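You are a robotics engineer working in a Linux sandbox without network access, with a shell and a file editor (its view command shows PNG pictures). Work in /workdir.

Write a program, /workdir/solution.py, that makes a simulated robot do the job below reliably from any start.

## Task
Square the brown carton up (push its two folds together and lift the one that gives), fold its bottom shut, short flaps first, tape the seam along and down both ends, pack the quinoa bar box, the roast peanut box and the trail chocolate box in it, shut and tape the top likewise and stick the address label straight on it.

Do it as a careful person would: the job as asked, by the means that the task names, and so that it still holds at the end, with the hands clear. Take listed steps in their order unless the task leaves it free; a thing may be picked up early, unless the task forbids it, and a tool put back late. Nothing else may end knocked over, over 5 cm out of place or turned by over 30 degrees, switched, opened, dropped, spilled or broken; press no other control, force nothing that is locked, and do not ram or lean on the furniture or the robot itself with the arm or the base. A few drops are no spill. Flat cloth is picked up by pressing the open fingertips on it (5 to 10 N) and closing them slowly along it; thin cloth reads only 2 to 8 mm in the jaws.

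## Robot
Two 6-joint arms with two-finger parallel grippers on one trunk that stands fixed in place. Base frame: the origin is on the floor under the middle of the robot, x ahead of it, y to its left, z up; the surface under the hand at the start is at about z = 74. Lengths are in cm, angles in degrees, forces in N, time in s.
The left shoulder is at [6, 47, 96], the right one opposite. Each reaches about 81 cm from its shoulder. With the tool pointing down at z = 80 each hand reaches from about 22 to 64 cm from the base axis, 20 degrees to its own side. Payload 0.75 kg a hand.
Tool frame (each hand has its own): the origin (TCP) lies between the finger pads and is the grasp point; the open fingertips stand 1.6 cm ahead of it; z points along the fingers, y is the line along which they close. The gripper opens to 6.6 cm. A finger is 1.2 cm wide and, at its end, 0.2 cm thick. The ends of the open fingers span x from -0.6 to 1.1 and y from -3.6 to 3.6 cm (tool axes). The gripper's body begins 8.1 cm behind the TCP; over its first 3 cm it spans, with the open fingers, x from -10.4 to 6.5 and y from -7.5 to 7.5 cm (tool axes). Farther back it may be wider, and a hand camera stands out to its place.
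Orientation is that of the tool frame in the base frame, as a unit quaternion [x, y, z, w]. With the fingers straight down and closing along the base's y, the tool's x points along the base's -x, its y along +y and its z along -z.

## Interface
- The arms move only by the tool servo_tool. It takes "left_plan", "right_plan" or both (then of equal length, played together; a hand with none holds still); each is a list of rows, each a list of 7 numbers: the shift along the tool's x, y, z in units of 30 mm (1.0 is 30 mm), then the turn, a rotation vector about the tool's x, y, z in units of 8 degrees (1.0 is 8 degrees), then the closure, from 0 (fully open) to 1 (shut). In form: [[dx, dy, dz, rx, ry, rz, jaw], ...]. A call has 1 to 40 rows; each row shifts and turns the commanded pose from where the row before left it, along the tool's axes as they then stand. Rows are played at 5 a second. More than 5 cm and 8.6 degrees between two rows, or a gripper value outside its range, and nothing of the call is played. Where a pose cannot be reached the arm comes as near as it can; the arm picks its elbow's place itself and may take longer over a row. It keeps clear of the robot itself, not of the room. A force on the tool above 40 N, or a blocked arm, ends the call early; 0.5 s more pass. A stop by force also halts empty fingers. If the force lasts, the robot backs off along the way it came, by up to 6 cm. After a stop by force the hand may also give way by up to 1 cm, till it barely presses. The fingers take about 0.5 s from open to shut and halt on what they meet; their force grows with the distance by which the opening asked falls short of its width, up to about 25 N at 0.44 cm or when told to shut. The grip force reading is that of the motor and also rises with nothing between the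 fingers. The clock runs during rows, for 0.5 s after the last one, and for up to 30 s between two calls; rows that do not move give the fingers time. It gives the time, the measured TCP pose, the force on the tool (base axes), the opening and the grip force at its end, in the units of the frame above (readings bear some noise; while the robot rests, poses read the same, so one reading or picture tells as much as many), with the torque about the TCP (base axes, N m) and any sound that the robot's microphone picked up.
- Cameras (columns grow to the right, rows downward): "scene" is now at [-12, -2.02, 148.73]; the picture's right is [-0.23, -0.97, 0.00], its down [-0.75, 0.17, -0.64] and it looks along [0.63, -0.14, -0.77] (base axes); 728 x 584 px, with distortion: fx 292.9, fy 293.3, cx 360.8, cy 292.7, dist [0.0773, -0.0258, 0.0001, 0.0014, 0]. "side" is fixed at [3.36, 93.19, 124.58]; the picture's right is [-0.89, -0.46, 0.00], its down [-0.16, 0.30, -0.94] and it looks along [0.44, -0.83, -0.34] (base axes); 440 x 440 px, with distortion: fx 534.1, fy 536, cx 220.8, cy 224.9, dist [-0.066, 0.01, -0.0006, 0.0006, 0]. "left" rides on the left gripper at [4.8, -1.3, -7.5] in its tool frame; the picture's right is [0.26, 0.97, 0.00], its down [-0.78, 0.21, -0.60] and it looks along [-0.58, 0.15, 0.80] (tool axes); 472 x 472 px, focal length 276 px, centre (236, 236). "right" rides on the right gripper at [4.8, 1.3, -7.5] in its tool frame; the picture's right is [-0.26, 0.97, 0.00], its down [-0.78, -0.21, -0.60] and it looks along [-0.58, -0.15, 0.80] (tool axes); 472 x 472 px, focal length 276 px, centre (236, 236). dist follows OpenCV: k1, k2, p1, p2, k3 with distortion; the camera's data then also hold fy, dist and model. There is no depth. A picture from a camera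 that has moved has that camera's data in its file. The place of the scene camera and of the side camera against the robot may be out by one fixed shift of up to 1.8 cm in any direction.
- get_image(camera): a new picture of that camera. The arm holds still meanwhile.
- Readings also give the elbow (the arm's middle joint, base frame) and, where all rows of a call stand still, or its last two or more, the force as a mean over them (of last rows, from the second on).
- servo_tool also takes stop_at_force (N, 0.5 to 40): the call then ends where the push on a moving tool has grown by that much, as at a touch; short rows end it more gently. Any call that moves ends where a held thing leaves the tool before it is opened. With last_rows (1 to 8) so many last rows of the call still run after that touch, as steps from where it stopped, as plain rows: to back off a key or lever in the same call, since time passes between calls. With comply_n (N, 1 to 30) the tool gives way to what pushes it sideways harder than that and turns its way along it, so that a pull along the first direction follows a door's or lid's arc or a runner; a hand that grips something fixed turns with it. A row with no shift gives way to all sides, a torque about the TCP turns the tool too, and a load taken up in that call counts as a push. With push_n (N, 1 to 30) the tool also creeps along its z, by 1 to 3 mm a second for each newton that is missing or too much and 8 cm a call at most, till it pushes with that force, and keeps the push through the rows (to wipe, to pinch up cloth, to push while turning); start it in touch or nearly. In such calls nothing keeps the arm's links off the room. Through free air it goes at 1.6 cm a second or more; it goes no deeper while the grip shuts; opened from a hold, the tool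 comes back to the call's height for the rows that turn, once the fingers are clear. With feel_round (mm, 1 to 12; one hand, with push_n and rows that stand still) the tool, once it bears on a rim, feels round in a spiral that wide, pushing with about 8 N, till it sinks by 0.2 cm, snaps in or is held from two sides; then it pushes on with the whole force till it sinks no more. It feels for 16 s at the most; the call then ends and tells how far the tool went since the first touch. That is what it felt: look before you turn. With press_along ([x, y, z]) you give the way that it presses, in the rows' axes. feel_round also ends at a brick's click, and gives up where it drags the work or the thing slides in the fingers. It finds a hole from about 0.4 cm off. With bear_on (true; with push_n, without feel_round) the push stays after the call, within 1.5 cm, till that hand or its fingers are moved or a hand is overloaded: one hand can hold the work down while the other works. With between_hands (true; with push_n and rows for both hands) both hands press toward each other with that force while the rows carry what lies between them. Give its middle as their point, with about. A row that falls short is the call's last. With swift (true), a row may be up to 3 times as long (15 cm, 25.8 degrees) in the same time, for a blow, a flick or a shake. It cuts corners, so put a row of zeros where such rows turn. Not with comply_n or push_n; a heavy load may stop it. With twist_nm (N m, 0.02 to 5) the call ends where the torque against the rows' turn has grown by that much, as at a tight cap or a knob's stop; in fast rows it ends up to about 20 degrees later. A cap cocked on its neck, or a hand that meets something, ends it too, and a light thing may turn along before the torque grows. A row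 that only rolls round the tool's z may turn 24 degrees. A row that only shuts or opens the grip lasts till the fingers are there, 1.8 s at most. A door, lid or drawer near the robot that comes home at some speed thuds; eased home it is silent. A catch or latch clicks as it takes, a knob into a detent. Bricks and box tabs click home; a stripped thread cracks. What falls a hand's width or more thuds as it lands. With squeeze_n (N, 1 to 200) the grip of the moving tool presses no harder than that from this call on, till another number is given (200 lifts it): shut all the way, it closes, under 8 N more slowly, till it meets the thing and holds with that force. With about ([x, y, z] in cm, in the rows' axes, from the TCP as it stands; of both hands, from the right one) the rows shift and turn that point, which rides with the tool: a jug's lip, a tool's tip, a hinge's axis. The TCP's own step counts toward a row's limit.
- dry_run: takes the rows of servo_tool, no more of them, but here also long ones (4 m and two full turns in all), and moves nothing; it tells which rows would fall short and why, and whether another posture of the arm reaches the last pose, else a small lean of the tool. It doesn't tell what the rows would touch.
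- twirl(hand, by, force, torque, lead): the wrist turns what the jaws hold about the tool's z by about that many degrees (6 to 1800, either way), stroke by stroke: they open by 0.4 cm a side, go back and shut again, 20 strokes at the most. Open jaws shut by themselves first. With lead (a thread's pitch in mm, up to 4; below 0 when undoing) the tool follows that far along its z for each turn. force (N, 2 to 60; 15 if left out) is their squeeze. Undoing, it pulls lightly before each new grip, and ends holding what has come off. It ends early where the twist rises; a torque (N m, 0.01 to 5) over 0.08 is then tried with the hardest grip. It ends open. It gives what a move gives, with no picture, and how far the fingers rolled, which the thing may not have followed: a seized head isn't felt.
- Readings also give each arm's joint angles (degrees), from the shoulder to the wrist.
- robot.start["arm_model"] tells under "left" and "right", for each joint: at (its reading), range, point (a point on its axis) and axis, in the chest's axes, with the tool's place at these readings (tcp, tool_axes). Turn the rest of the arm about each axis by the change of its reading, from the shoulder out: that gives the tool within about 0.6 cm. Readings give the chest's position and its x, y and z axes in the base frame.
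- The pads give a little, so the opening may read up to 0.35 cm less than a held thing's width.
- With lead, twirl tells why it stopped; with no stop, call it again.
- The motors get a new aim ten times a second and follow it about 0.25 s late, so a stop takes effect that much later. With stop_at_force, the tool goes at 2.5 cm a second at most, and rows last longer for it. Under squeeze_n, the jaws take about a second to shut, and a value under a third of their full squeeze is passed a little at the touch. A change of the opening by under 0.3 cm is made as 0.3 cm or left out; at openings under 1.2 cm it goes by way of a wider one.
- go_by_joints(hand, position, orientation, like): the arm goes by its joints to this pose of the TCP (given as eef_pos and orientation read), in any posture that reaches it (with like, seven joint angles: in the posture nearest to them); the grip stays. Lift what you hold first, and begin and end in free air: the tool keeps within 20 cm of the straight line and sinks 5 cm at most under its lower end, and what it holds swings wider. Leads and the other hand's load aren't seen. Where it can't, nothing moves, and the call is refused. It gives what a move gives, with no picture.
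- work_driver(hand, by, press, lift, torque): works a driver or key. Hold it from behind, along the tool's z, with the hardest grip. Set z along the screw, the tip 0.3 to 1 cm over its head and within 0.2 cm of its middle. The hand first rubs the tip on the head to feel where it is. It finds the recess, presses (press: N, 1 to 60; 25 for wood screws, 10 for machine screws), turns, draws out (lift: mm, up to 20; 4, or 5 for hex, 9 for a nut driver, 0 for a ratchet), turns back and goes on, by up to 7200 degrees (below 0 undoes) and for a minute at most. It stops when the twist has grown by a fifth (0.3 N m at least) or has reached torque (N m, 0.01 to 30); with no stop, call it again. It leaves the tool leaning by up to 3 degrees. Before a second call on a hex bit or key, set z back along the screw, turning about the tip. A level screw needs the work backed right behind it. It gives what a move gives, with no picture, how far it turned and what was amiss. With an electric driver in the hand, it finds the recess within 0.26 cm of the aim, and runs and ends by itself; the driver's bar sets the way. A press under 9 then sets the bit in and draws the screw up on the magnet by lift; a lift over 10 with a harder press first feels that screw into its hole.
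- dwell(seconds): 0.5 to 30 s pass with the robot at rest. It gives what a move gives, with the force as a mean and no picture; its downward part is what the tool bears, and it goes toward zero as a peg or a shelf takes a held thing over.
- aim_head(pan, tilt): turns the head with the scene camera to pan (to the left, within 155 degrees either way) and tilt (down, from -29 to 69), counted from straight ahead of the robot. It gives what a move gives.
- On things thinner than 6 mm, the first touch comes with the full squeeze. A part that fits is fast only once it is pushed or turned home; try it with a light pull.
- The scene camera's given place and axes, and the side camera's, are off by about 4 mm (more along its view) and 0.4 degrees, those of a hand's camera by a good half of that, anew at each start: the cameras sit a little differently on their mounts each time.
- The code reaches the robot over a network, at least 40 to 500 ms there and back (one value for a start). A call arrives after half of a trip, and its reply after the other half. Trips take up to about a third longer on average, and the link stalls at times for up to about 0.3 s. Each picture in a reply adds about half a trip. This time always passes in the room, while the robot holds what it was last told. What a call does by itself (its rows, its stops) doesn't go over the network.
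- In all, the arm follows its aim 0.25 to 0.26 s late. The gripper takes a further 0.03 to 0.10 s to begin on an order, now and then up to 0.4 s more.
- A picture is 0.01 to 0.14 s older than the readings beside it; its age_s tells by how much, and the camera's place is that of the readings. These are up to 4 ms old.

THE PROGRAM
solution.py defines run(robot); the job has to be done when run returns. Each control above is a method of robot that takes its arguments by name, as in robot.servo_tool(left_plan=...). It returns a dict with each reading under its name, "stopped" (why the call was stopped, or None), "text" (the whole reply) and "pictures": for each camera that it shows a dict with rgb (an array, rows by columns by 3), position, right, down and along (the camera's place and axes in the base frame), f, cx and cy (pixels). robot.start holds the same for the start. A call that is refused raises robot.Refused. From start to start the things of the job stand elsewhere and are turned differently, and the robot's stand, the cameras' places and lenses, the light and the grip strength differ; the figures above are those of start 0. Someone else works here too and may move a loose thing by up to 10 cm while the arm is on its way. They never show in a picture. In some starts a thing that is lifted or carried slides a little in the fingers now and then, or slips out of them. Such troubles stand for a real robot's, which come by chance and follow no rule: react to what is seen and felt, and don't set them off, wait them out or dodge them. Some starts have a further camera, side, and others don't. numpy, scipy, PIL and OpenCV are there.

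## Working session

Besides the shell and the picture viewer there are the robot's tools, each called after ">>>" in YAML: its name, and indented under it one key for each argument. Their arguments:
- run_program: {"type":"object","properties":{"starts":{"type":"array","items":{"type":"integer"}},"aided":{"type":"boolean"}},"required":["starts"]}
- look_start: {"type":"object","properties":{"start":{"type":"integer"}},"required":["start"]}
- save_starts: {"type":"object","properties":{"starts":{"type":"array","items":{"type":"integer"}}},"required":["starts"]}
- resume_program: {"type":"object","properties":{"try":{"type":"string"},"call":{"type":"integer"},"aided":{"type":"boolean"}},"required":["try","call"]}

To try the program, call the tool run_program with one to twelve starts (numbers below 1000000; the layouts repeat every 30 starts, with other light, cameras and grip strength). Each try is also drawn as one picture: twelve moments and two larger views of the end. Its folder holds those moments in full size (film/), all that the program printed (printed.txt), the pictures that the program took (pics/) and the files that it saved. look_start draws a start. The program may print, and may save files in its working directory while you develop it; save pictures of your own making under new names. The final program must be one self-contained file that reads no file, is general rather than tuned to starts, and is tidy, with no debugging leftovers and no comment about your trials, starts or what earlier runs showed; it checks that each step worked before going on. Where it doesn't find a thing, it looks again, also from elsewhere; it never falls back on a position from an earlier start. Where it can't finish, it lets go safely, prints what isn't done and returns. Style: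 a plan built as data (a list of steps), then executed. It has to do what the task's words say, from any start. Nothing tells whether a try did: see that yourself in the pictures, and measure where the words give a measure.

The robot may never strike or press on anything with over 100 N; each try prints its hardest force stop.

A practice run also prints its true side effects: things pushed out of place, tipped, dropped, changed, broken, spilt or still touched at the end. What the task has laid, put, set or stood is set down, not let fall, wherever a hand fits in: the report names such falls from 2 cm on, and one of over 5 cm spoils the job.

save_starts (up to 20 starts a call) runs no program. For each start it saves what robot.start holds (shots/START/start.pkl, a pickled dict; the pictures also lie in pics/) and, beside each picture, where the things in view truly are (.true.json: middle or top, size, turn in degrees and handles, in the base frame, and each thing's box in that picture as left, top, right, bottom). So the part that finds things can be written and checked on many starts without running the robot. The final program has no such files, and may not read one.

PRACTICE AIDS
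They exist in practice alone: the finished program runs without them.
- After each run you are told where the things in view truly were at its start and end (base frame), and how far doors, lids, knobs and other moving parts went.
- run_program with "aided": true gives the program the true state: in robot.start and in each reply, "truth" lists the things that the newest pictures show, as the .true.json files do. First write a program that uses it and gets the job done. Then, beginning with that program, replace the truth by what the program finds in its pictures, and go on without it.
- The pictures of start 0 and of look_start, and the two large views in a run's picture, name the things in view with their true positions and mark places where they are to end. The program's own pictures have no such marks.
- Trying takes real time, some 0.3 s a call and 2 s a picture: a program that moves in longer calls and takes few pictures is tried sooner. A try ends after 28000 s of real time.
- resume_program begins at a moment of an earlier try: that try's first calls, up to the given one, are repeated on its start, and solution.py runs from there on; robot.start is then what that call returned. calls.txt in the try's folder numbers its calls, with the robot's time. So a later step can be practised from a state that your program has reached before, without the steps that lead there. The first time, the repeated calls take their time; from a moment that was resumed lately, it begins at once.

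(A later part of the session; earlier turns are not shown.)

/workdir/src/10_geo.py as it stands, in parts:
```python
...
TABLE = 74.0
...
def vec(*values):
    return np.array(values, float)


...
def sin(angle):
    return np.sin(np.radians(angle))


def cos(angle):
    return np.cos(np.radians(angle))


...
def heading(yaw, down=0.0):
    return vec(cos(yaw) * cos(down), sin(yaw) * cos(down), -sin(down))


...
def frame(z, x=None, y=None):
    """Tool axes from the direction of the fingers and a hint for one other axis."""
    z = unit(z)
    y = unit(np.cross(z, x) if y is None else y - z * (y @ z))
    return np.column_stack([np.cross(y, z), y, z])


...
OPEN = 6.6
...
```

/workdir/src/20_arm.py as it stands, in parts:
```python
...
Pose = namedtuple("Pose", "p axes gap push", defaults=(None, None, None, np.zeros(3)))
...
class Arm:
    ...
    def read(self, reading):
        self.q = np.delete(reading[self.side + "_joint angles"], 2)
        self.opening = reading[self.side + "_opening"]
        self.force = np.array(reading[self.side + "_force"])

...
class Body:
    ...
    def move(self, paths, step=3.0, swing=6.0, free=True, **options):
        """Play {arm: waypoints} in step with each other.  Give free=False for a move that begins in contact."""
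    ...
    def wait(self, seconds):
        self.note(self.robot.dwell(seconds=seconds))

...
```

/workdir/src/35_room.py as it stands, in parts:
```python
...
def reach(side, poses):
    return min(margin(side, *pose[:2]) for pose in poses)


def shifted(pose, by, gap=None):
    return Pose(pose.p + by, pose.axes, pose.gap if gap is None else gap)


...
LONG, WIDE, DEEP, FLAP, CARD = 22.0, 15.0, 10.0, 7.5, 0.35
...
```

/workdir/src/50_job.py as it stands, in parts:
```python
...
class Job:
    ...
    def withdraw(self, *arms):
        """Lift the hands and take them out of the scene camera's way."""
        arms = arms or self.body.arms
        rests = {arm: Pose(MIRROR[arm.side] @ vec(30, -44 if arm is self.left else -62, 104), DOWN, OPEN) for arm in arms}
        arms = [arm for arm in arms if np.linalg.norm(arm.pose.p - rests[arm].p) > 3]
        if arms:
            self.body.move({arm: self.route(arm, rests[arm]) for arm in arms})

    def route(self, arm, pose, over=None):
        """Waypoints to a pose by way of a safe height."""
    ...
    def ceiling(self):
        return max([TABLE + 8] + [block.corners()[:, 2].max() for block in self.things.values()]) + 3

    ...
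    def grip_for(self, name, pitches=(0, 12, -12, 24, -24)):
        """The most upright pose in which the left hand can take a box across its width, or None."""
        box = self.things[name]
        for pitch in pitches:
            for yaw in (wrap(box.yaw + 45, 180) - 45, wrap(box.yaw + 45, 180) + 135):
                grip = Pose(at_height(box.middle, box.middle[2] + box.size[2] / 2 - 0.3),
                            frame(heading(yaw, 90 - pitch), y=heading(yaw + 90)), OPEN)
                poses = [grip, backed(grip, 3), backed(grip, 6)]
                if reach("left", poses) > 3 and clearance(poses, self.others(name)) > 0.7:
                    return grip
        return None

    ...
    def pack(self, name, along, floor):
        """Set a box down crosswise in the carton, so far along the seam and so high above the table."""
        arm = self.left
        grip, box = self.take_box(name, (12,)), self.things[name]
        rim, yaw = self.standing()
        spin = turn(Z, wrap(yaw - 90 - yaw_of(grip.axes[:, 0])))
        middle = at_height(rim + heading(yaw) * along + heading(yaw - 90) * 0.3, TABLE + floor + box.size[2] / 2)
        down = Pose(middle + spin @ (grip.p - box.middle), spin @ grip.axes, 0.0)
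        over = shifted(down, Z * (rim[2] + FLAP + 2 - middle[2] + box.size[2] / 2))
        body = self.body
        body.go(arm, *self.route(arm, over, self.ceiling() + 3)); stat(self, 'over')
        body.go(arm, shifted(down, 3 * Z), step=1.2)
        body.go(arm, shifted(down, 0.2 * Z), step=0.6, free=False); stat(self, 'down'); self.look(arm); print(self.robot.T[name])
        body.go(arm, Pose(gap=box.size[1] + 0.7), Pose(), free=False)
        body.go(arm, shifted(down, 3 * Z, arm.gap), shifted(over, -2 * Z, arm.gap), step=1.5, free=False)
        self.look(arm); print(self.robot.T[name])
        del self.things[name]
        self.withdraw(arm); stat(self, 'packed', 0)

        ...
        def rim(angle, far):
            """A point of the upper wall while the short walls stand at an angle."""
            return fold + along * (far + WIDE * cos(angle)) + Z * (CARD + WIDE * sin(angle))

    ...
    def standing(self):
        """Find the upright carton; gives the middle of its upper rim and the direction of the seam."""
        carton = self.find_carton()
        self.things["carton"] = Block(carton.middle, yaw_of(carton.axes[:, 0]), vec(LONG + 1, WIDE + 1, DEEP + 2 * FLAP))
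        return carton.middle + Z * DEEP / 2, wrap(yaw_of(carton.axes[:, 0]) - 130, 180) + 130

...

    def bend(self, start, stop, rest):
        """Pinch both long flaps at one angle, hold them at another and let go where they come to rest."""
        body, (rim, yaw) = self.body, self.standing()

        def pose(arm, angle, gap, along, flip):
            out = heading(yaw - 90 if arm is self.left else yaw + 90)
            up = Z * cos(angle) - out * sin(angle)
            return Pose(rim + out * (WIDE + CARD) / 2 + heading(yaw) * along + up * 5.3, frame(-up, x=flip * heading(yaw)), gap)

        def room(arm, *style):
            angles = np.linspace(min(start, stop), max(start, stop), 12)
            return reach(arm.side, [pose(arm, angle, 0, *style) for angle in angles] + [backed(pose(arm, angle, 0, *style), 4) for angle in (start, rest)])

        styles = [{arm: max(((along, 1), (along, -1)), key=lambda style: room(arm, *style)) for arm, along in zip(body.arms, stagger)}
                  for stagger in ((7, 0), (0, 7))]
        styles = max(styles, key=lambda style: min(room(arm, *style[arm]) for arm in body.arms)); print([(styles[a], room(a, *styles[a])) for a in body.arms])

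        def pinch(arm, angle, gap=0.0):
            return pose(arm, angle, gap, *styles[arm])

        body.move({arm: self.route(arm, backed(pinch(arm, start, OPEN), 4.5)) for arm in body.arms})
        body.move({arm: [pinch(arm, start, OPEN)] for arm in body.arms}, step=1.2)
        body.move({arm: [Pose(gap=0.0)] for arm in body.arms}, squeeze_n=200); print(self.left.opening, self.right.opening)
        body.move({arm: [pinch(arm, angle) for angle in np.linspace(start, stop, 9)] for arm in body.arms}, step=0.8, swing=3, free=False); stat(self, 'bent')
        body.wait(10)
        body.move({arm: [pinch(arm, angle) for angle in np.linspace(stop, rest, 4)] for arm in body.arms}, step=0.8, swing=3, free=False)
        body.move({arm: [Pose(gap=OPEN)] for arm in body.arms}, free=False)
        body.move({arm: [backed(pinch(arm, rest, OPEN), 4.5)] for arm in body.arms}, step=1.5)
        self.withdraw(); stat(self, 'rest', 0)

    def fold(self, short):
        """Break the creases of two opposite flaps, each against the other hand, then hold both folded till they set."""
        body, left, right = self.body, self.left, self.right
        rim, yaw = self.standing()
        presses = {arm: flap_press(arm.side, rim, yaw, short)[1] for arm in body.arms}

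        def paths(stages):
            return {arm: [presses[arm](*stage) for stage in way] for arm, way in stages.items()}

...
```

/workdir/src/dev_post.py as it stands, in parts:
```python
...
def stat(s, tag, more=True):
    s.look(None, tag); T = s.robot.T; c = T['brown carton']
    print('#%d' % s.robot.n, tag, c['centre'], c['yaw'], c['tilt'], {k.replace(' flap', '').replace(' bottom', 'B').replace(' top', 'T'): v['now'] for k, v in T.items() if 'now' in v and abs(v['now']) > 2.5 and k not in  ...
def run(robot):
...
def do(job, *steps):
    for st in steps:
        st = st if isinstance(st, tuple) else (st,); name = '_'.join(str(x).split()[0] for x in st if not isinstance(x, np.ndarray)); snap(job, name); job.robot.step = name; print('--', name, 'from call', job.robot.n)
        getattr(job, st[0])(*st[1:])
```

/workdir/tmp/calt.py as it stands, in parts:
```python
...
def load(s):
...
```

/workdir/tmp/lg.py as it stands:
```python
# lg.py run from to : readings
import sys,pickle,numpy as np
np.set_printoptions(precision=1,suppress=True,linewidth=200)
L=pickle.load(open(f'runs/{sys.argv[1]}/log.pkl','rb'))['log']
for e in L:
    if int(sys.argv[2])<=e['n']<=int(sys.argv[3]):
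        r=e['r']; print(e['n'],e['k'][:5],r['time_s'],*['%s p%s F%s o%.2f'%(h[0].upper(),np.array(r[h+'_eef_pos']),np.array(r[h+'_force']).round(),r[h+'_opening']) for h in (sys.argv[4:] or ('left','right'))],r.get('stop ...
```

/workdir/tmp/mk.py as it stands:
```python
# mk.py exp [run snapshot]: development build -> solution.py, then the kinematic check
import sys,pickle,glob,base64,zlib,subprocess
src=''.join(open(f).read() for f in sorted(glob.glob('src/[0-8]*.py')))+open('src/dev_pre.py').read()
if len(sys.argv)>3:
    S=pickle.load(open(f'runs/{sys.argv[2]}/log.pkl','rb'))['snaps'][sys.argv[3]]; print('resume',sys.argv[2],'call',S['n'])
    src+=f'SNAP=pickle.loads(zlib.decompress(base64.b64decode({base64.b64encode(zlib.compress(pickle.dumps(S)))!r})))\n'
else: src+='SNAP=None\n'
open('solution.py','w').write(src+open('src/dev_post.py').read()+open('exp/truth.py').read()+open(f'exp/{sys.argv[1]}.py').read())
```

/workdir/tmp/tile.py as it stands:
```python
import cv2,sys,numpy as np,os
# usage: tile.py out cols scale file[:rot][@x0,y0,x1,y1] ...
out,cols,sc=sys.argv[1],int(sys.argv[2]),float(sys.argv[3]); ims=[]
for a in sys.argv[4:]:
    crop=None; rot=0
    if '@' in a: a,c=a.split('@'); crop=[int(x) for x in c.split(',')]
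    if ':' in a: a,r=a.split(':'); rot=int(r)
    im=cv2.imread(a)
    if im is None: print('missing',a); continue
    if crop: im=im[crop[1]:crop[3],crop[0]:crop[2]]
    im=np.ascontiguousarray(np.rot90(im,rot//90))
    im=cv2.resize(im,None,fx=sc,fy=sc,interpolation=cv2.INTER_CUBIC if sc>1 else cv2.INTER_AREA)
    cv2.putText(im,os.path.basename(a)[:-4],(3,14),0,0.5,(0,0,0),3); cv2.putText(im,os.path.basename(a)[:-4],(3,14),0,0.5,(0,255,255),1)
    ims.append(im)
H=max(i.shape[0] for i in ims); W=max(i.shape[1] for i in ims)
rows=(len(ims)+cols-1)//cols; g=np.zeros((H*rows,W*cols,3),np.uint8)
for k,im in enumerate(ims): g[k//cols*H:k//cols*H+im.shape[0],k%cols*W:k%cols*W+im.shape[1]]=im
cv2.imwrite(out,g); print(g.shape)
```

View /workdir/tmp/a.png

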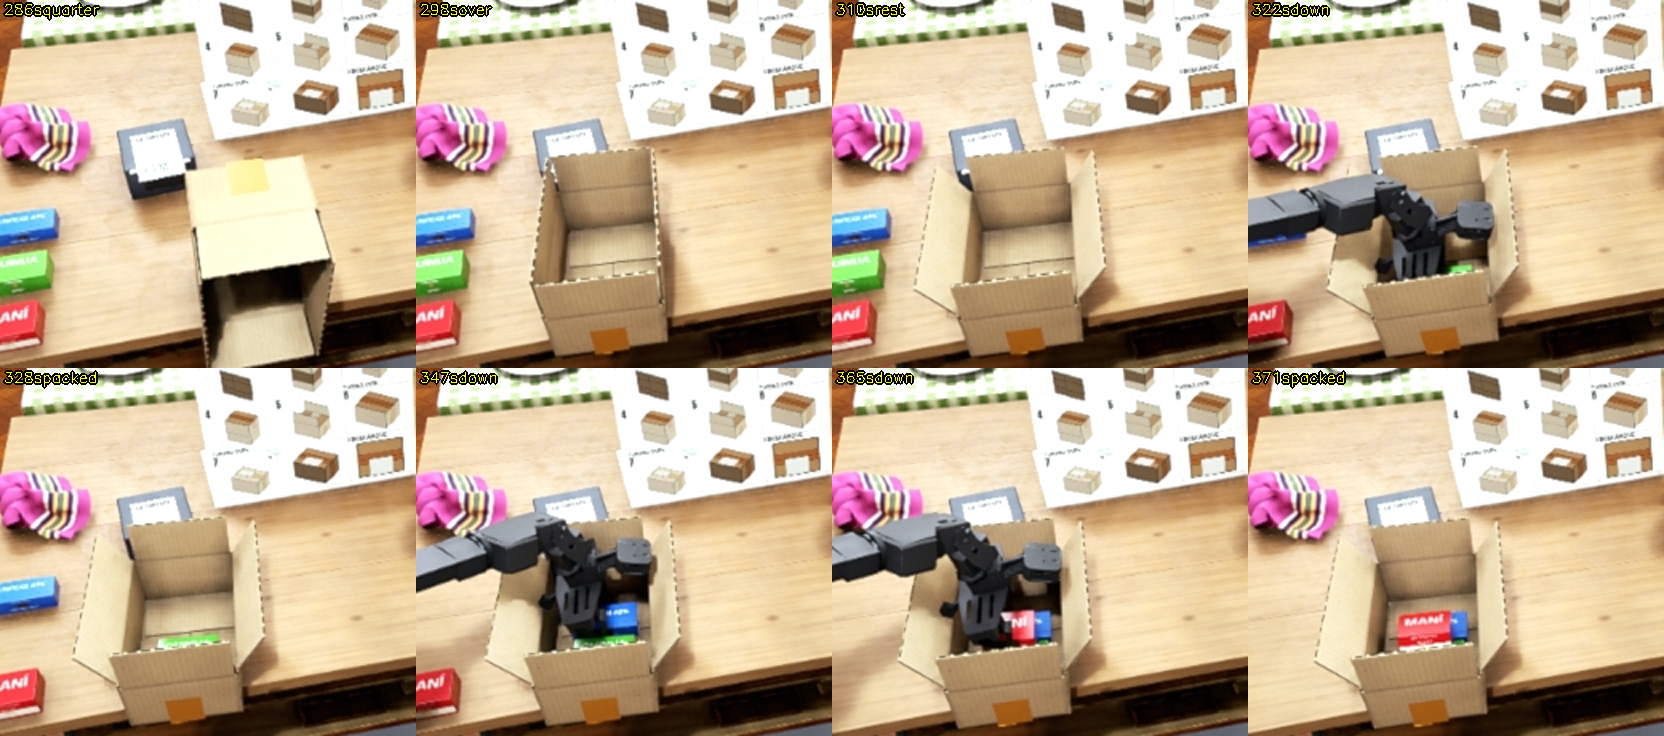

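View /workdir/tmp/b.png

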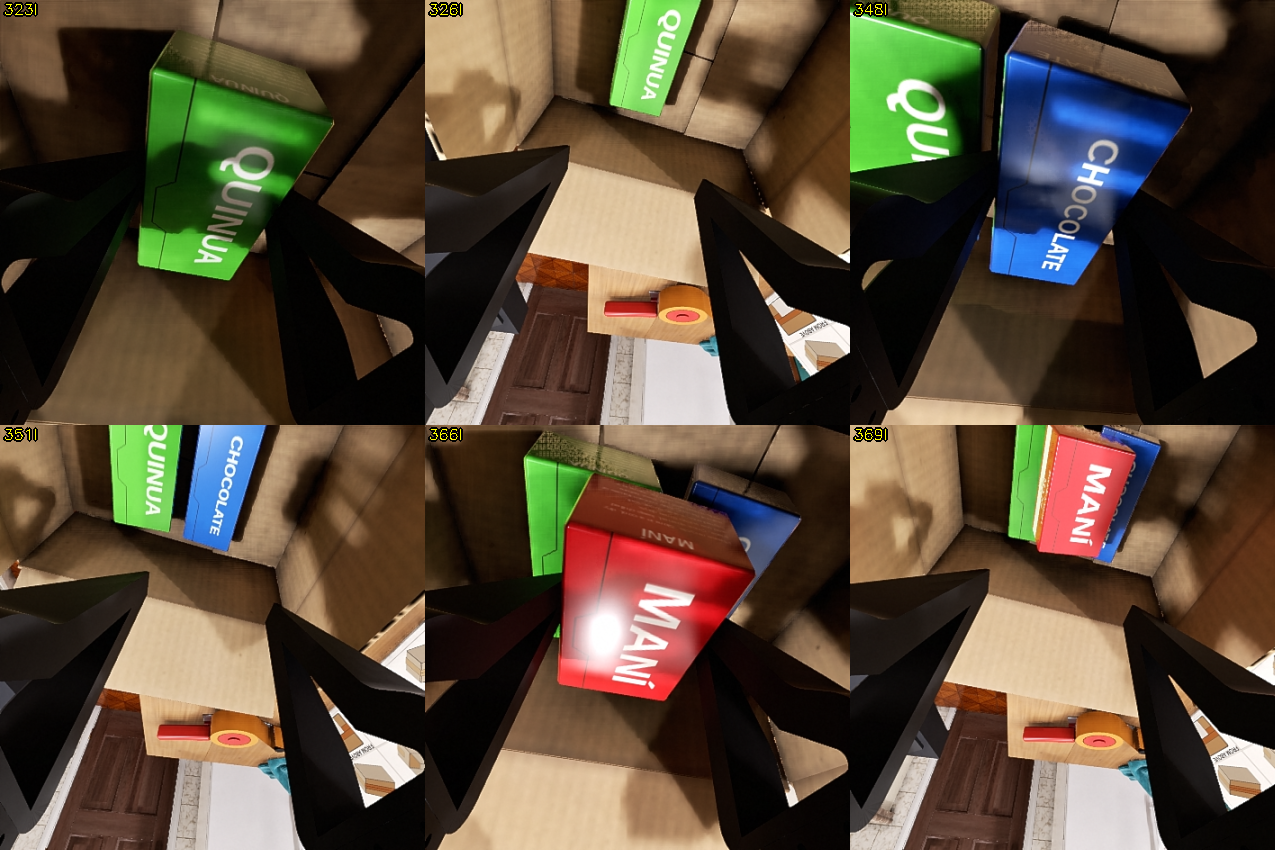

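```bash
cd /workdir && python3 - <<'E'
s=open('src/50_job.py').read()
a=s.index("    def bend(self"); b=s.index("    def fold(self")
s=s[:a]+'''    def bend(self, left, right):
        """Pinch each long flap at a first angle, hold it at a second till it sets and let go at a third."""
        body, (rim, yaw) = self.body, self.standing()
        angles = {self.left: left, self.right: right}

        def pinch(arm, stage, style, gap=0.0, back=0.0):
            (along, flip), angle = style, np.interp(stage, [0, 1, 2], angles[arm])
            out = heading(yaw - 90 if arm is self.left else yaw + 90)
            up = Z * cos(angle) - out * sin(angle)
            return Pose(rim + out * (WIDE + CARD) / 2 + heading(yaw) * along + up * (5.3 + back), frame(-up, x=flip * heading(yaw)), gap)

        def room(arm, style):
            return reach(arm.side, [pinch(arm, stage, style, back=4.5 * (stage in (0, 2))) for stage in np.linspace(0, 2, 25)])

        def play(stages, gap=0.0, back=0.0, **options):
            body.move({arm: [pinch(arm, stage, styles[arm], gap, back) for stage in stages] for arm in body.arms}, **options)

        staggers = [{arm: max(((along, 1), (along, -1)), key=lambda style: room(arm, style)) for arm, along in zip(body.arms, stagger)}
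                    for stagger in ((7, -1), (-1, 7))]
        styles = max(staggers, key=lambda option: min(room(arm, option[arm]) for arm in body.arms)); print([(styles[a], room(a, styles[a])) for a in body.arms])
        body.move({arm: self.route(arm, pinch(arm, 0, styles[arm], OPEN, 4.5)) for arm in body.arms})
        play([0], OPEN, step=1.2)
        play([0], squeeze_n=200); print(self.left.opening, self.right.opening)
        play(np.linspace(0, 1, 9), step=0.8, swing=3, free=False); stat(self, 'bent')
        body.wait(10)
        play(np.linspace(1, 2, 4), step=0.8, swing=3, free=False)
        play([2], OPEN, free=False)
        play([2], OPEN, 4.5, step=1.5)
        self.withdraw(); stat(self, 'rest', 0)

'''+s[b:]
s=s.replace("heading(yaw - 90) * 0.3, TABLE + floor","heading(yaw + 90) * 1.3, TABLE + floor").replace("box.middle[2] + box.size[2] / 2 - 0.3)","box.middle[2] + box.size[2] / 2)")
s=s.replace("Pose(gap=box.size[1] + 0.7)","Pose(gap=box.size[1] + 0.6)")
open('src/50_job.py','w').write(s)
s=open('src/dev_post.py').read()
s=s.replace("if 'now' in v and abs(v['now']) > 2.5 and k not in ('back wall', 'right wall')}","if 'now' in v and abs(v['now']) > 2.5 and k not in ('back wall', 'right wall') and not ('taped' in s.__dict__ and 'top' not in k)}")
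open('src/dev_post.py','w').write(s)
E
cat > exp/g6.py <<'E'
def dev(job):
    job.taped = 1
    do(job, ('bend', (0, -18, -10), (0, -72, -41)), ('pack', 'quinoa bar box', 2.9, 0.7), ('pack', 'roast peanut box', -2.8, 0.7), ('pack', 'trail chocolate box', 0, 4.5),
       ('bend', (-10, -10, -10), (-41, 22, -3)), ('swing', vec(41, -8, 0), 110), ('fold', True), ('swing', vec(42, -12, 0), 136), ('fold', False))
E
python3 -c "
import pickle;print({k:v['n'] for k,v in pickle.load(open('runs/052_start3/log.pkl','rb'))['snaps'].items()})"
python3 tmp/mk.py g6 052_start3 bend_0_-55_-33 && python3 tmp/fake.py
```

```text
{'turn_over': 275, 'bend_0_-55_-33': 298, 'pack_quinoa_2.0_0.5': 310, 'pack_trail_-3.2_0.7': 328, 'pack_roast_0.3_4.3': 353, 'bend_-33_15_2': 371, 'end': 376}
resume 052_start3 call 298
>> #335 Trouble('the left arm cannot reach that far') [('pack', 637), ('go', 255), ('move', 234)]  L tip[36.9 27.3 80.3] lag[0. 0. 0.] F[ 3. -0.  2.] R tip[ 30.  -62.  102.4] lag[ 0. -0.  0.] F[-3.  1. -0.]
end at call 335
```

```bash
cd /workdir && python3 - <<'E'
s=open('src/50_job.py').read()
s=s.replace('''        over = shifted(down, Z * (rim[2] + FLAP + 2 - middle[2] + box.size[2] / 2))
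''','''        over = shifted(down, Z * (rim[2] + 5 - down.p[2]))
''').replace("*self.route(arm, over, self.ceiling() + 3)); stat(self, 'over')","*self.route(arm, over, self.ceiling() + 1))").replace("shifted(over, -2 * Z, arm.gap), step=1.5","over._replace(gap=arm.gap), step=1.5")
open('src/50_job.py','w').write(s)
E
python3 tmp/mk.py g6 052_start3 bend_0_-55_-33 && python3 tmp/fake.py
```

```text
resume 052_start3 call 298
kinematics ok
```

>>> resume_program:
  try: "052_start3"
  call: 298
  aided: true

```text
start 3: the program ran to its end; ended at 1051 s after 192 calls; force stops 0; side effects: none; picture: runs/053_start3/film.png
truly, at the start (base frame, cm): brown carton middle [51.4, -16.3, 74.2], turned -88.0 degrees; quinoa bar box middle [41.2, 2.2, 75.9], turned -38.0 degrees; brown carton inside top [46.9, -16.4, 81.8], turned -88.0 degrees; roast peanut box middle [41.7, 12.8, 76.0], turned -13.0 degrees; trail chocolate box middle [53.0, 5.4, 75.5], turned -83.0 degrees; address label middle [62.7, 4.5, 81.5], turned -84.0 degrees; brown carton back wall middle [51.9, -31.2, 75.1], turned to 178.0 degrees (shut 90.0, open 0.0); brown carton back bottom flap middle [43.0, -31.5, 75.1], turned to 0.0 degrees (shut 90.0, open 0.0); brown carton right bottom flap middle [43.5, -35.0, 74.4], turned to -0.0 degrees (shut 90.0, open 0.0); brown carton back top flap middle [60.7, -31.0, 75.1], turned to 0.0 degrees (shut 90.0, open 0.0); red tape gun middle [51.3, -49.6, 76.9], turned 15.0 degrees; brown carton front bottom flap middle [42.5, -16.5, 74.2], turned to 0.0 degrees (shut 90.0, open 0.0); brown carton left wall middle [51.3, -12.8, 74.8], turned to 2.0 degrees (shut 90.0, open 0.0); brown carton left bottom flap middle [42.8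, -13.0, 74.8], turned to 0.0 degrees (shut 90.0, open 0.0); brown carton front top flap middle [60.3, -16.0, 74.2], turned to 0.0 degrees (shut 90.0, open 0.0); brown carton left top flap middle [59.8, -12.5, 74.8], turned to 0.0 degrees (shut 90.0, open 0.0)
truly, at the end (base frame, cm): brown carton middle [37.0, -17.9, 79.2], turned 139.0 degrees; quinoa bar box middle [38.7, -10.8, 76.6], turned -128.0 degrees; roast peanut box middle [43.3, -14.5, 76.6], turned -130.0 degrees; trail chocolate box middle [42.2, -12.9, 79.9], turned -129.0 degrees; address label middle [62.7, 4.5, 81.5], turned -84.0 degrees; red tape gun middle [51.6, -48.8, 76.9], turned 16.0 degrees
truly, parts that move: brown carton back wall turns from 90 (shut) to 0 (open) degrees: 178 at the start, 92.6 to 178 on the way, 92.6 at the end; brown carton back bottom flap turns from 90 (shut) to 0 (open) degrees: 0 at the start, 0 to 90.3 on the way, 90 at the end; brown carton right bottom flap turns from 90 (shut) to 0 (open) degrees: -0 at the start, -0 to 90.1 on the way, 89.7 at the end; brown carton back top flap turns from 90 (shut) to 0 (open) degrees: 0 at the start, -14.5 to 90.3 on the way, 53.1 at the end; brown carton front bottom flap turns from 90 (shut) to 0 (open) degrees: 0 at the start, 0 to 90.3 on the way, 90 at the end; brown carton left wall turns from 90 (shut) to 0 (open) degrees: 2 at the start, 2 to 87.4 on the way, 87.4 at the end; brown carton left bottom flap turns from 90 (shut) to 0 (open) degrees: 0 at the start, 0 to 90.1 on the way, 89.7 at the end; brown carton front top flap turns from 90 (shut) to 0 (open) degrees: 0 at the start, -70.4 to 90.3 on the way, 53.1 at the end
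79.2] 175.0 90 {'backT': -7.2, 'frontT': 19.9} L tip[41.2  9.  87.7] lag[0.1 0.1 0.1] F[ 2. -2.  2.] R tip[31.7 -4.5 87.9] lag[ 0.1 -0.1 -0.3] F[-4. -6.  0.]
#386 rest [39.2, -6.4, 79.2] 175.0 90 {'frontT': -3.5} 
-- swing_110 from call 386
#391 pinched [39.2, -6.4, 79.2] 175.0 90 {} L tip[ 29.8  44.  102.5] lag[ 0.2 -0.  -0.1] F[ 3. -2.  1.] R tip[38.9 -6.5 87.5] lag[0.1 0.1 0.5] F[-1. -1.  3.]
0.27
#396 swung [33.5, -10.9, 79.2] 112.0 90 {} 
-- fold_True from call 396
#411 down [33.0, -10.3, 79.2] 110.0 90 {'leftT': 104.6} L tip[36.2  3.2 86.9] lag[ 0.  -0.2  0.3] F[-0.  1. -0.] R tip[ 43.5 -14.4  84. ] lag[-0.4  0.3 -0.4] F[-1.  1.  4.]
#414 let [33.0, -10.3, 79.2] 110.0 90 {'leftT': 62.4} 
#427 down [33.0, -10.3, 79.2] 110.0 90 {'leftT': 62.4, 'rightT': 107.2} L tip[38.1 -1.1 83.6] lag[-0.2 -0.2  0. ] F[-1.  2.  6.] R tip[ 44.9 -18.4  83.4] lag[-0.1  0.  -0. ] F[-2. -1.  0.]
#430 let [33.0, -10.3, 79.2] 110.0 90 {'leftT': 62.4, 'rightT': 64.6} 
#440 both [33.2, -11.1, 79.2] 112.0 90 {'leftT': 145.5, 'rightT': 146.2} L tip[37.3 -0.4 82. ] lag[ 0.1  0.2 -0.2] F[-4.  5.  8.] R tip[ 43.9 -15.7  82.2] lag[-0.4  0.4 -0.4] F[-1. -1.  4.]
#444 folded [33.2, -11.1, 79.2] 113.0 90 {'leftT': 94.2, 'rightT': 96.5} 
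-- swing_136 from call 444
#449 pinched [33.2, -11.1, 79.2] 113.0 90 {'leftT': 94.2, 'rightT': 96.1} L tip[ 30.   44.1 102.4] lag[ 0.  -0.1 -0. ] F[-0. -1. -3.] R tip[ 33.2 -10.8  87.6] lag[-0.   0.   0.2] F[1. 0. 2.]
0.25
#454 swung [36.8, -17.9, 79.2] 137.0 90 {'leftT': 93.7, 'rightT': 94.6} 
-- fold_False from call 454
#463 down [36.9, -17.9, 79.2] 137.0 90 {'frontT': 51.8, 'leftT': 93.4, 'rightT': 93.7} L tip[47.1 -6.4 87.7] lag[ 0.1  0.2 -0.5] F[ 3. -1. -1.] R tip[ 39.5 -14.6  88.4] lag[-0.1  0.1 -0.1] F[-7. -6.  4.]
#466 let [36.9, -17.9, 79.2] 137.0 90 {'frontT': 19.6, 'leftT': 92.1, 'rightT': 92.0} 
#473 down [36.9, -18.0, 79.2] 139.0 90 {'backT': 47.1, 'frontT': 32.1, 'leftT': 89.0, 'rightT': 91.6} L tip[44.6 -9.3 88.4] lag[-0.5 -0.3 -0. ] F[3. 9. 3.] R tip[ 37.4 -16.9  86.9] lag[0.  0.2 0.3] F[-1. -4. -1.]
#476 let [37.0, -17.9, 79.2] 139.0 90 {'backT': 28.8, 'frontT': 19.6, 'leftT': 88.6, 'rightT': 88.7} 
#486 both [37.0, -17.9, 79.2] 139.0 90 {'backT': 90.3, 'frontT': 90.3, 'leftT': 90.0, 'rightT': 90.0} L tip[ 43.7 -10.3  85.2] lag[-0.5 -0.2 -0.2] F[-4.  4.  7.] R tip[ 40.5 -13.5  85.3] lag[-0.1 -0.1 -0.2] F[-2. -2.  8.]
#490 folded [37.0, -17.9, 79.2] 139.0 90 {'backT': 53.1, 'frontT': 53.1, 'leftT': 88.8, 'rightT': 88.8} 
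end at call 490
```

```bash
cd /workdir && cut -c1-230 runs/053_start3/printed.txt | head -28
```

```text
-- bend_(0,_(0, from call 298
[((7, 1), 40.82064486634793), ((-1, 1), 27.784896551751224)]
0.25 0.25
#304 bent [39.3, -6.8, 79.2] 174.0 90 {'backT': -14.5, 'frontT': -69.6} L tip[33.7  9.9 87.6] lag[0.4 0.4 0.1] F[ 4. -6. -1.] R tip[ 39.6 -10.1  85.6] lag[ 0.3 -0.4 -0.2] F[-0.  2.  5.]
#310 rest [39.4, -6.8, 79.2] 173.0 90 {'frontT': -40.4} 
-- pack_quinoa_2.9_0.7 from call 310
#321 down [39.4, -6.8, 79.2] 173.0 90 {'frontT': -40.4} L tip[36.9 -0.3 77.1] lag[ 0.  -0.1 -0. ] F[ 2. -0.  1.] R tip[ 29.8 -62.  102.4] lag[ 0.2  0.  -0. ] F[-2.  1. -2.]
{'name': 'quinoa bar box', 'centre': [36.6, -0.2, 77.0], 'size': [9.0, 4.8, 3.8], 'yaw': -96.0, 'tilt': 0, 'foot_top_z': [75.1, 78.9]}
{'name': 'quinoa bar box', 'centre': [36.8, -0.2, 76.6], 'size': [9.0, 4.8, 3.8], 'yaw': -96.0, 'tilt': 7, 'foot_top_z': [74.4, 78.8]}
#327 packed [39.4, -6.8, 79.2] 173.0 90 {'frontT': -40.4} 
-- pack_roast_-2.8_0.7 from call 327
#351 down [39.4, -6.8, 79.2] 173.0 90 {'frontT': -40.4} L tip[42.7 -1.2 77.5] lag[-0.2  0.  -0.2] F[ 2. -1.  2.] R tip[ 29.8 -62.  102.4] lag[ 0.2  0.  -0. ] F[-2.  2. -1.]
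{'name': 'roast peanut box', 'centre': [42.5, -0.7, 77.0], 'size': [7.5, 5.2, 4.0], 'yaw': -96.0, 'tilt': 0, 'foot_top_z': [75.0, 79.0]}
{'name': 'roast peanut box', 'centre': [42.1, -0.6, 76.6], 'size': [7.5, 5.2, 4.0], 'yaw': -96.0, 'tilt': 6, 'foot_top_z': [74.4, 78.9]}
#357 packed [39.0, -6.8, 79.2] 174.0 90 {'frontT': -40.4} 
-- pack_trail_0_4.5 from call 357
#368 down [39.0, -6.8, 79.2] 174.0 90 {'frontT': -40.4} L tip[39.4 -0.7 80.1] lag[-0.1 -0.1  0. ] F[ 1. -1.  0.] R tip[ 29.8 -62.  102.5] lag[ 0.2  0.  -0.1] F[-2.  1. -1.]
{'name': 'trail chocolate box', 'centre': [39.1, -0.4, 80.3], 'size': [10.0, 4.5, 3.0], 'yaw': -95.0, 'tilt': 0, 'foot_top_z': [78.8, 81.8]}
{'name': 'trail chocolate box', 'centre': [39.1, -0.4, 80.0], 'size': [10.0, 4.5, 3.0], 'yaw': -95.0, 'tilt': 2, 'foot_top_z': [78.4, 81.6]}
#374 packed [39.0, -6.8, 79.2] 174.0 90 {'frontT': -40.4} 
-- bend_(-10,_(-41, from call 374
[((-1, 1), 35.03974574969189), ((7, 1), 15.42775428039755)]
0.28 0.27
#380 bent [39.2, -6.4, 79.2] 175.0 90 {'backT': -7.2, 'frontT': 19.9} L tip[41.2  9.  87.7] lag[0.1 0.1 0.1] F[ 2. -2.  2.] R tip[31.7 -4.5 87.9] lag[ 0.1 -0.1 -0.3] F[-4. -6.  0.]
#386 rest [39.2, -6.4, 79.2] 175.0 90 {'frontT': -3.5} 
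-- swing_110 from call 386
#391 pinched [39.2, -6.4, 79.2] 175.0 90 {} L tip[ 29.8  44.  102.5] lag[ 0.2 -0.  -0.1] F[ 3. -2.  1.] R tip[38.9 -6.5 87.5] lag[0.1 0.1 0.5] F[-1. -1.  3.]
0.27
```

```bash
cd /workdir && python3 tmp/lg.py 053_start3 327 351 left; cat > exp/g7.py <<'E'
def dev(job):
    job.taped = 1
    do(job, 'take_gun', 'tape', 'put_gun')
E
python3 tmp/mk.py g7 053_start3 end && python3 tmp/fake.py
```

```text
329 servo 734.2 L p[36.2 28.7 83.5] F[ 1. -0.  1.] o6.60 
331 servo 736.3 L p[36.  27.2 77.6] F[-2.  2.  2.] o6.60 
332 servo 740.0 L p[36.1 27.1 77.6] F[-2.  2.  1.] o0.00 
333 servo 742.0 L p[36.5 28.3 83.9] F[-1. -0. -2.] o6.60 
334 servo 747.5 L p[ 29.3  44.6 104.1] F[-0. -0. -2.] o6.60 
336 servo 752.0 L p[41.6 18.5 81.1] F[ 7. -4. -2.] o3.94 
337 servo 753.6 L p[40.9 18.7 79.6] F[ 6. -3.  4.] o3.94 
338 servo 755.2 L p[38.9 22.4 79.7] F[ 6. -5.  5.] o3.88 
339 servo 756.8 L p[41.2 22.7 83.9] F[-4.  2. -0.] o3.94 
340 servo 760.9 L p[ 29.4  44.7 104.3] F[ 3. -0.  1.] o6.60 
342 servo 766.4 L p[37.2 23.7 83.3] F[-0. -0.  2.] o6.60 
344 servo 768.5 L p[37.3 22.3 77.9] F[-2.  2.  1.] o6.60 
345 servo 770.1 L p[37.4 22.2 77.9] F[-3.  3. -1.] o5.10 
346 servo 771.4 L p[37.3 23.1 81.6] F[ 3. -2. -3.] o5.10 
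348 servo 776.3 L p[42.7  0.2 89. ] F[-0. -1.  1.] o5.10 
349 servo 778.4 L p[42.5  0.1 81.2] F[ 0. -0.  0.] o5.10 
350 servo 780.0 L p[42.7  0.1 78.7] F[ 2. -1.  2.] o5.09 
resume 053_start3 call 490
kinematics ok
```

```bash
cd /workdir/runs/053_start3 && python3 ../../tmp/tile.py ../../tmp/a.png 3 1.0 328s.png@80,130,552,440 330l.png 335s.png@80,130,552,440 && python3 -c "
import pickle
for v in pickle.load(open('log.pkl','rb'))['views']:
    if v['name'][:3] in ('311','313','328','330','335','341'): print(v['name'],v['truth'].get('roast peanut box'))"
```

```text
(472, 1416, 3)
311s.png {'name': 'roast peanut box', 'centre': [36.9, 26.8, 76.0], 'size': [7.5, 5.2, 4.0], 'yaw': -90.0, 'tilt': 0, 'foot_top_z': [74.0, 78.0]}
313l.png {'name': 'roast peanut box', 'centre': [36.9, 26.8, 76.0], 'size': [7.5, 5.2, 4.0], 'yaw': -90.0, 'tilt': 0, 'foot_top_z': [74.0, 78.0]}
328s.png {'name': 'roast peanut box', 'centre': [36.9, 26.8, 76.0], 'size': [7.5, 5.2, 4.0], 'yaw': -90.0, 'tilt': 0, 'foot_top_z': [74.0, 78.0]}
330l.png {'name': 'roast peanut box', 'centre': [36.9, 26.8, 76.0], 'size': [7.5, 5.2, 4.0], 'yaw': -90.0, 'tilt': 0, 'foot_top_z': [74.0, 78.0]}
335s.png {'name': 'roast peanut box', 'centre': [39.8, 18.2, 76.0], 'size': [7.5, 5.2, 4.0], 'yaw': -87.0, 'tilt': 0, 'foot_top_z': [74.0, 78.0]}
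341s.png {'name': 'roast peanut box', 'centre': [37.9, 21.8, 76.0], 'size': [7.5, 5.2, 4.0], 'yaw': -87.0, 'tilt': 0, 'foot_top_z': [74.0, 78.0]}
```

View /workdir/tmp/a.png

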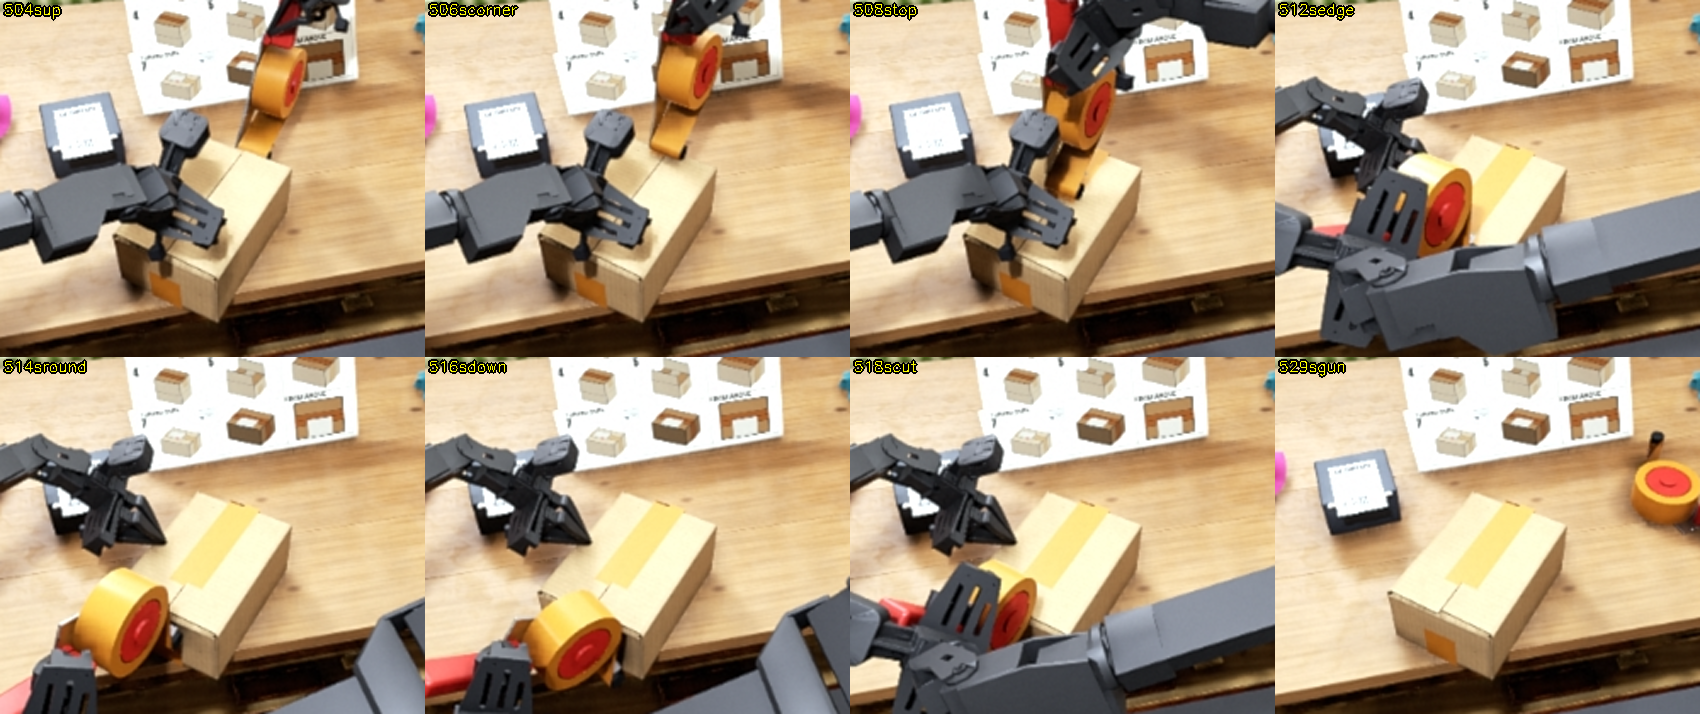

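>>> resume_program:
  try: "053_start3"
  call: 490
  aided: true

```text
start 3: the program ran to its end; ended at 1181 s after 39 calls; force stops 0; side effects: none; picture: runs/054_start3/film.png
truly, at the start (base frame, cm): brown carton middle [51.4, -16.3, 74.2], turned -88.0 degrees; quinoa bar box middle [41.2, 2.2, 75.9], turned -38.0 degrees; brown carton inside top [46.9, -16.4, 81.8], turned -88.0 degrees; roast peanut box middle [41.7, 12.8, 76.0], turned -13.0 degrees; trail chocolate box middle [53.0, 5.4, 75.5], turned -83.0 degrees; address label middle [62.7, 4.5, 81.5], turned -84.0 degrees; brown carton back wall middle [51.9, -31.2, 75.1], turned to 178.0 degrees (shut 90.0, open 0.0); brown carton back bottom flap middle [43.0, -31.5, 75.1], turned to 0.0 degrees (shut 90.0, open 0.0); brown carton right bottom flap middle [43.5, -35.0, 74.4], turned to -0.0 degrees (shut 90.0, open 0.0); brown carton back top flap middle [60.7, -31.0, 75.1], turned to 0.0 degrees (shut 90.0, open 0.0); red tape gun middle [51.3, -49.6, 76.9], turned 15.0 degrees; brown carton front bottom flap middle [42.5, -16.5, 74.2], turned to 0.0 degrees (shut 90.0, open 0.0); brown carton left wall middle [51.3, -12.8, 74.8], turned to 2.0 degrees (shut 90.0, open 0.0); brown carton left bottom flap middle [42.8, -13.0, 74.8], turned to 0.0 degrees (shut 90.0, open 0.0); brown carton front top flap middle [60.3, -16.0, 74.2], turned to 0.0 degrees (shut 90.0, open 0.0); brown carton left top flap middle [59.8, -12.5, 74.8], turned to 0.0 degrees (shut 90.0, open 0.0)
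truly, at the end (base frame, cm): brown carton middle [37.0, -17.9, 79.2], turned 139.0 degrees; quinoa bar box middle [38.7, -10.8, 76.6], turned -128.0 degrees; roast peanut box middle [43.3, -14.4, 76.6], turned -130.0 degrees; trail chocolate box middle [42.2, -12.9, 79.9], turned -129.0 degrees; address label middle [62.7, 4.5, 81.5], turned -84.0 degrees; red tape gun middle [52.6, -48.3, 76.9], turned 16.0 degrees
truly, parts that move: brown carton back wall turns from 90 (shut) to 0 (open) degrees: 178 at the start, 92.5 to 178 on the way, 92.6 at the end; brown carton back bottom flap turns from 90 (shut) to 0 (open) degrees: 0 at the start, 0 to 90.3 on the way, 90 at the end; brown carton right bottom flap turns from 90 (shut) to 0 (open) degrees: -0 at the start, -0 to -0 on the way, -0 at the end; brown carton back top flap turns from 90 (shut) to 0 (open) degrees: 0 at the start, -14.5 to 90.4 on the way, 90.3 at the end; brown carton front bottom flap turns from 90 (shut) to 0 (open) degrees: 0 at the start, 0 to 90.2 on the way, 90 at the end; brown carton left wall turns from 90 (shut) to 0 (open) degrees: 2 at the start, 2 to 87.5 on the way, 87.4 at the end; brown carton left bottom flap turns from 90 (shut) to 0 (open) degrees: 0 at the start, 0 to 90 on the way, 89.7 at the end; brown carton front top flap turns from 90 (shut) to 0 (open) degrees: 0 at the start, -70.4 to 90.3 on the way, 90.3 at the end
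-- take_gun from call 490
-- tape from call 495
pivot 10.434359076535655
#504 up [37.0, -17.9, 79.2] 139.0 90 [90.0, 90.3, 90.0, 90.3] piv -0 lag [-0.1  0.2  0.5] [ 1. -1. -7.] L [-0.2  0.2 -0. ] rip rip, snap, rip
#506 corner [37.0, -17.9, 79.2] 139.0 90 [90.0, 90.4, 90.0, 90.3] piv -1 lag [-0.8 -0.1 -0.6] [ 5. -0. 17.] L [-0.1  0.2  0. ] rip
#508 top [36.9, -17.9, 79.2] 139.0 90 [90.0, 90.4, 90.0, 90.3] piv -1 lag [ 0.2 -0.8 -0.6] [ 4.  1. 10.] L [-0.1  0.2  0. ] rip, rip, rip
#512 edge [37.0, -17.9, 79.2] 139.0 90 [90.0, 90.3, 90.0, 90.3] piv -4 lag [0.4 0.1 0.7] [-1. -5.  0.] L [-0.2  0.3 -0.2] rip, rip, rip
#514 round [37.0, -17.9, 79.2] 139.0 90 [90.0, 90.3, 90.0, 90.3] piv -0 lag [ 0.3 -0.3  0.4] [ 0.  6. -6.] L [-0.2  0.3 -0.2] 
#516 down [37.0, -17.9, 79.2] 139.0 90 [90.0, 90.3, 90.0, 90.3] piv -15 lag [-2.2  1.8  0.8] [-3.  5. -8.] L [-0.2  0.3 -0.2] snap
#518 cut [37.0, -17.9, 79.2] 139.0 90 [90.0, 90.3, 90.0, 90.3] piv -1 lag [ 0.5 -0.5  0.1] [ 0. -5. -4.] L [-0.2  0.3 -0.2] 
#523 taped [37.0, -17.9, 79.2] 139.0 90 [90.0, 90.3, 90.0, 90.3] piv -2 lag [-0.3 -0.2 -0.3] [ 5. -2. -4.] L [ 0.3  0.  -0.4] 
-- put_gun from call 523
#529 gun [37.0, -17.9, 79.2] 139.0 90 {'backT': 90.3, 'frontT': 90.3, 'leftT': 90.1, 'rightT': 90.0} L tip[ 29.7  44.  102.8] lag[ 0.3  0.  -0.4] F[ 3. -2.  1.] R tip[ 29.8 -61.9 102.1] lag[ 0.2 -0.1  0.3] F[0. 0. 1.]
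{'name': 'red tape gun', 'centre': [52.6, -48.3, 76.9], 'size': [30.7, 12.5, 5.8], 'yaw': 16.0, 'tilt': 0, 'foot_top_z': [74.0, 79.8], 'handles': [[44.1, -52.6, 76.9]]}
end at call 529
```

```bash
cd /workdir && ls runs/054_start3 | tr '\n' ' ' && cd runs/054_start3 && python3 ../../tmp/tile.py ../../tmp/a.png 4 1.7 504sup.png@230,190,480,400 506scorner.png@230,190,480,400 508stop.png@230,190,480,400 512sedge.png@230,190,480,400 514sround.png@230,190,480,400 516sdown.png@230,190,480,400 518scut.png@230,190,480,400 529sgun.png@230,190,480,400; python3 - <<'E'
import pickle
for e in pickle.load(open('log.pkl','rb'))['log']:
    r=e['r']
    if r.get('heard'): print(e['n'],r['heard'])
E
grep -h "heard" -r calls.txt | head; grep -E "^#" ../051_start3/printed.txt | cut -c1-220
```

```text
496s.png 500s.png 504sup.png 506scorner.png 508stop.png 512sedge.png 514sround.png 516sdown.png 518scut.png 523staped.png 529sgun.png calls.txt film film.png log.pkl pics printed.txt solution.py (714, 1700, 3)
502 rip
503 rip, snap, rip
505 rip
507 rip, rip, rip
510 rip, rip, rip
515 snap
#246 up [36.0, -17.7, 86.6] -42.0 90 [90.3, 90.3] piv -0 lag [-0.2  0.   0.4] [ 3.  0. -5.] L [-0.1  0.1  0. ] rip rip
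#248 corner [36.0, -17.6, 86.6] -42.0 90 [90.4, 90.3] piv -0 lag [-0.2 -0.2  0.1] [-0. -2. 10.] L [-0.1  0.1  0. ] rip
#250 top [36.0, -17.6, 86.6] -42.0 90 [90.4, 90.3] piv -0 lag [ 0.6 -0.8  0.1] [4. 2. 9.] L [-0.1  0.1  0. ] rip, rip
#254 edge [36.1, -17.6, 86.6] -42.0 90 [90.3, 90.3] piv 0 lag [ 0.2 -0.2  0.7] [ 1. -6. -0.] L [-0.   0.2 -0.2] rip rip, rip, rip, rip, rip rip
#256 round [36.1, -17.6, 86.6] -42.0 90 [90.3, 90.3] piv -0 lag [ 0.1 -0.5  0.3] [-1.  7. -4.] L [-0.   0.2 -0.2] 
#258 down [36.1, -17.6, 86.6] -42.0 90 [90.3, 90.3] piv -0 lag [-1.8  0.8  0.8] [-4.  5. -8.] L [-0.   0.2 -0.2] rip, rip
#260 cut [36.1, -17.6, 86.6] -42.0 90 [90.3, 90.3] piv -0 lag [ 0.2 -0.5 -0.1] [-1. -5. -5.] L [-0.   0.2 -0.2] snap
#265 taped [36.1, -17.6, 86.6] -42.0 90 [90.3, 90.3] piv -1 lag [-0.2 -0.2 -0.2] [ 5. -2. -4.] L [ 0.5  0.  -0.3] 
#271 gun [36.1, -17.6, 86.6] -42.0 90 {'backB': 90.3, 'rightB': 90.1, 'frontB': 90.3, 'left wall': 87.4, 'leftB': 90.1} L tip[ 29.5  44.  102.7] lag[ 0.5  0.  -0.3] F[ 2. -1.  1.] R tip[ 30.  -62.  102.1] lag[-0.   0.   
```

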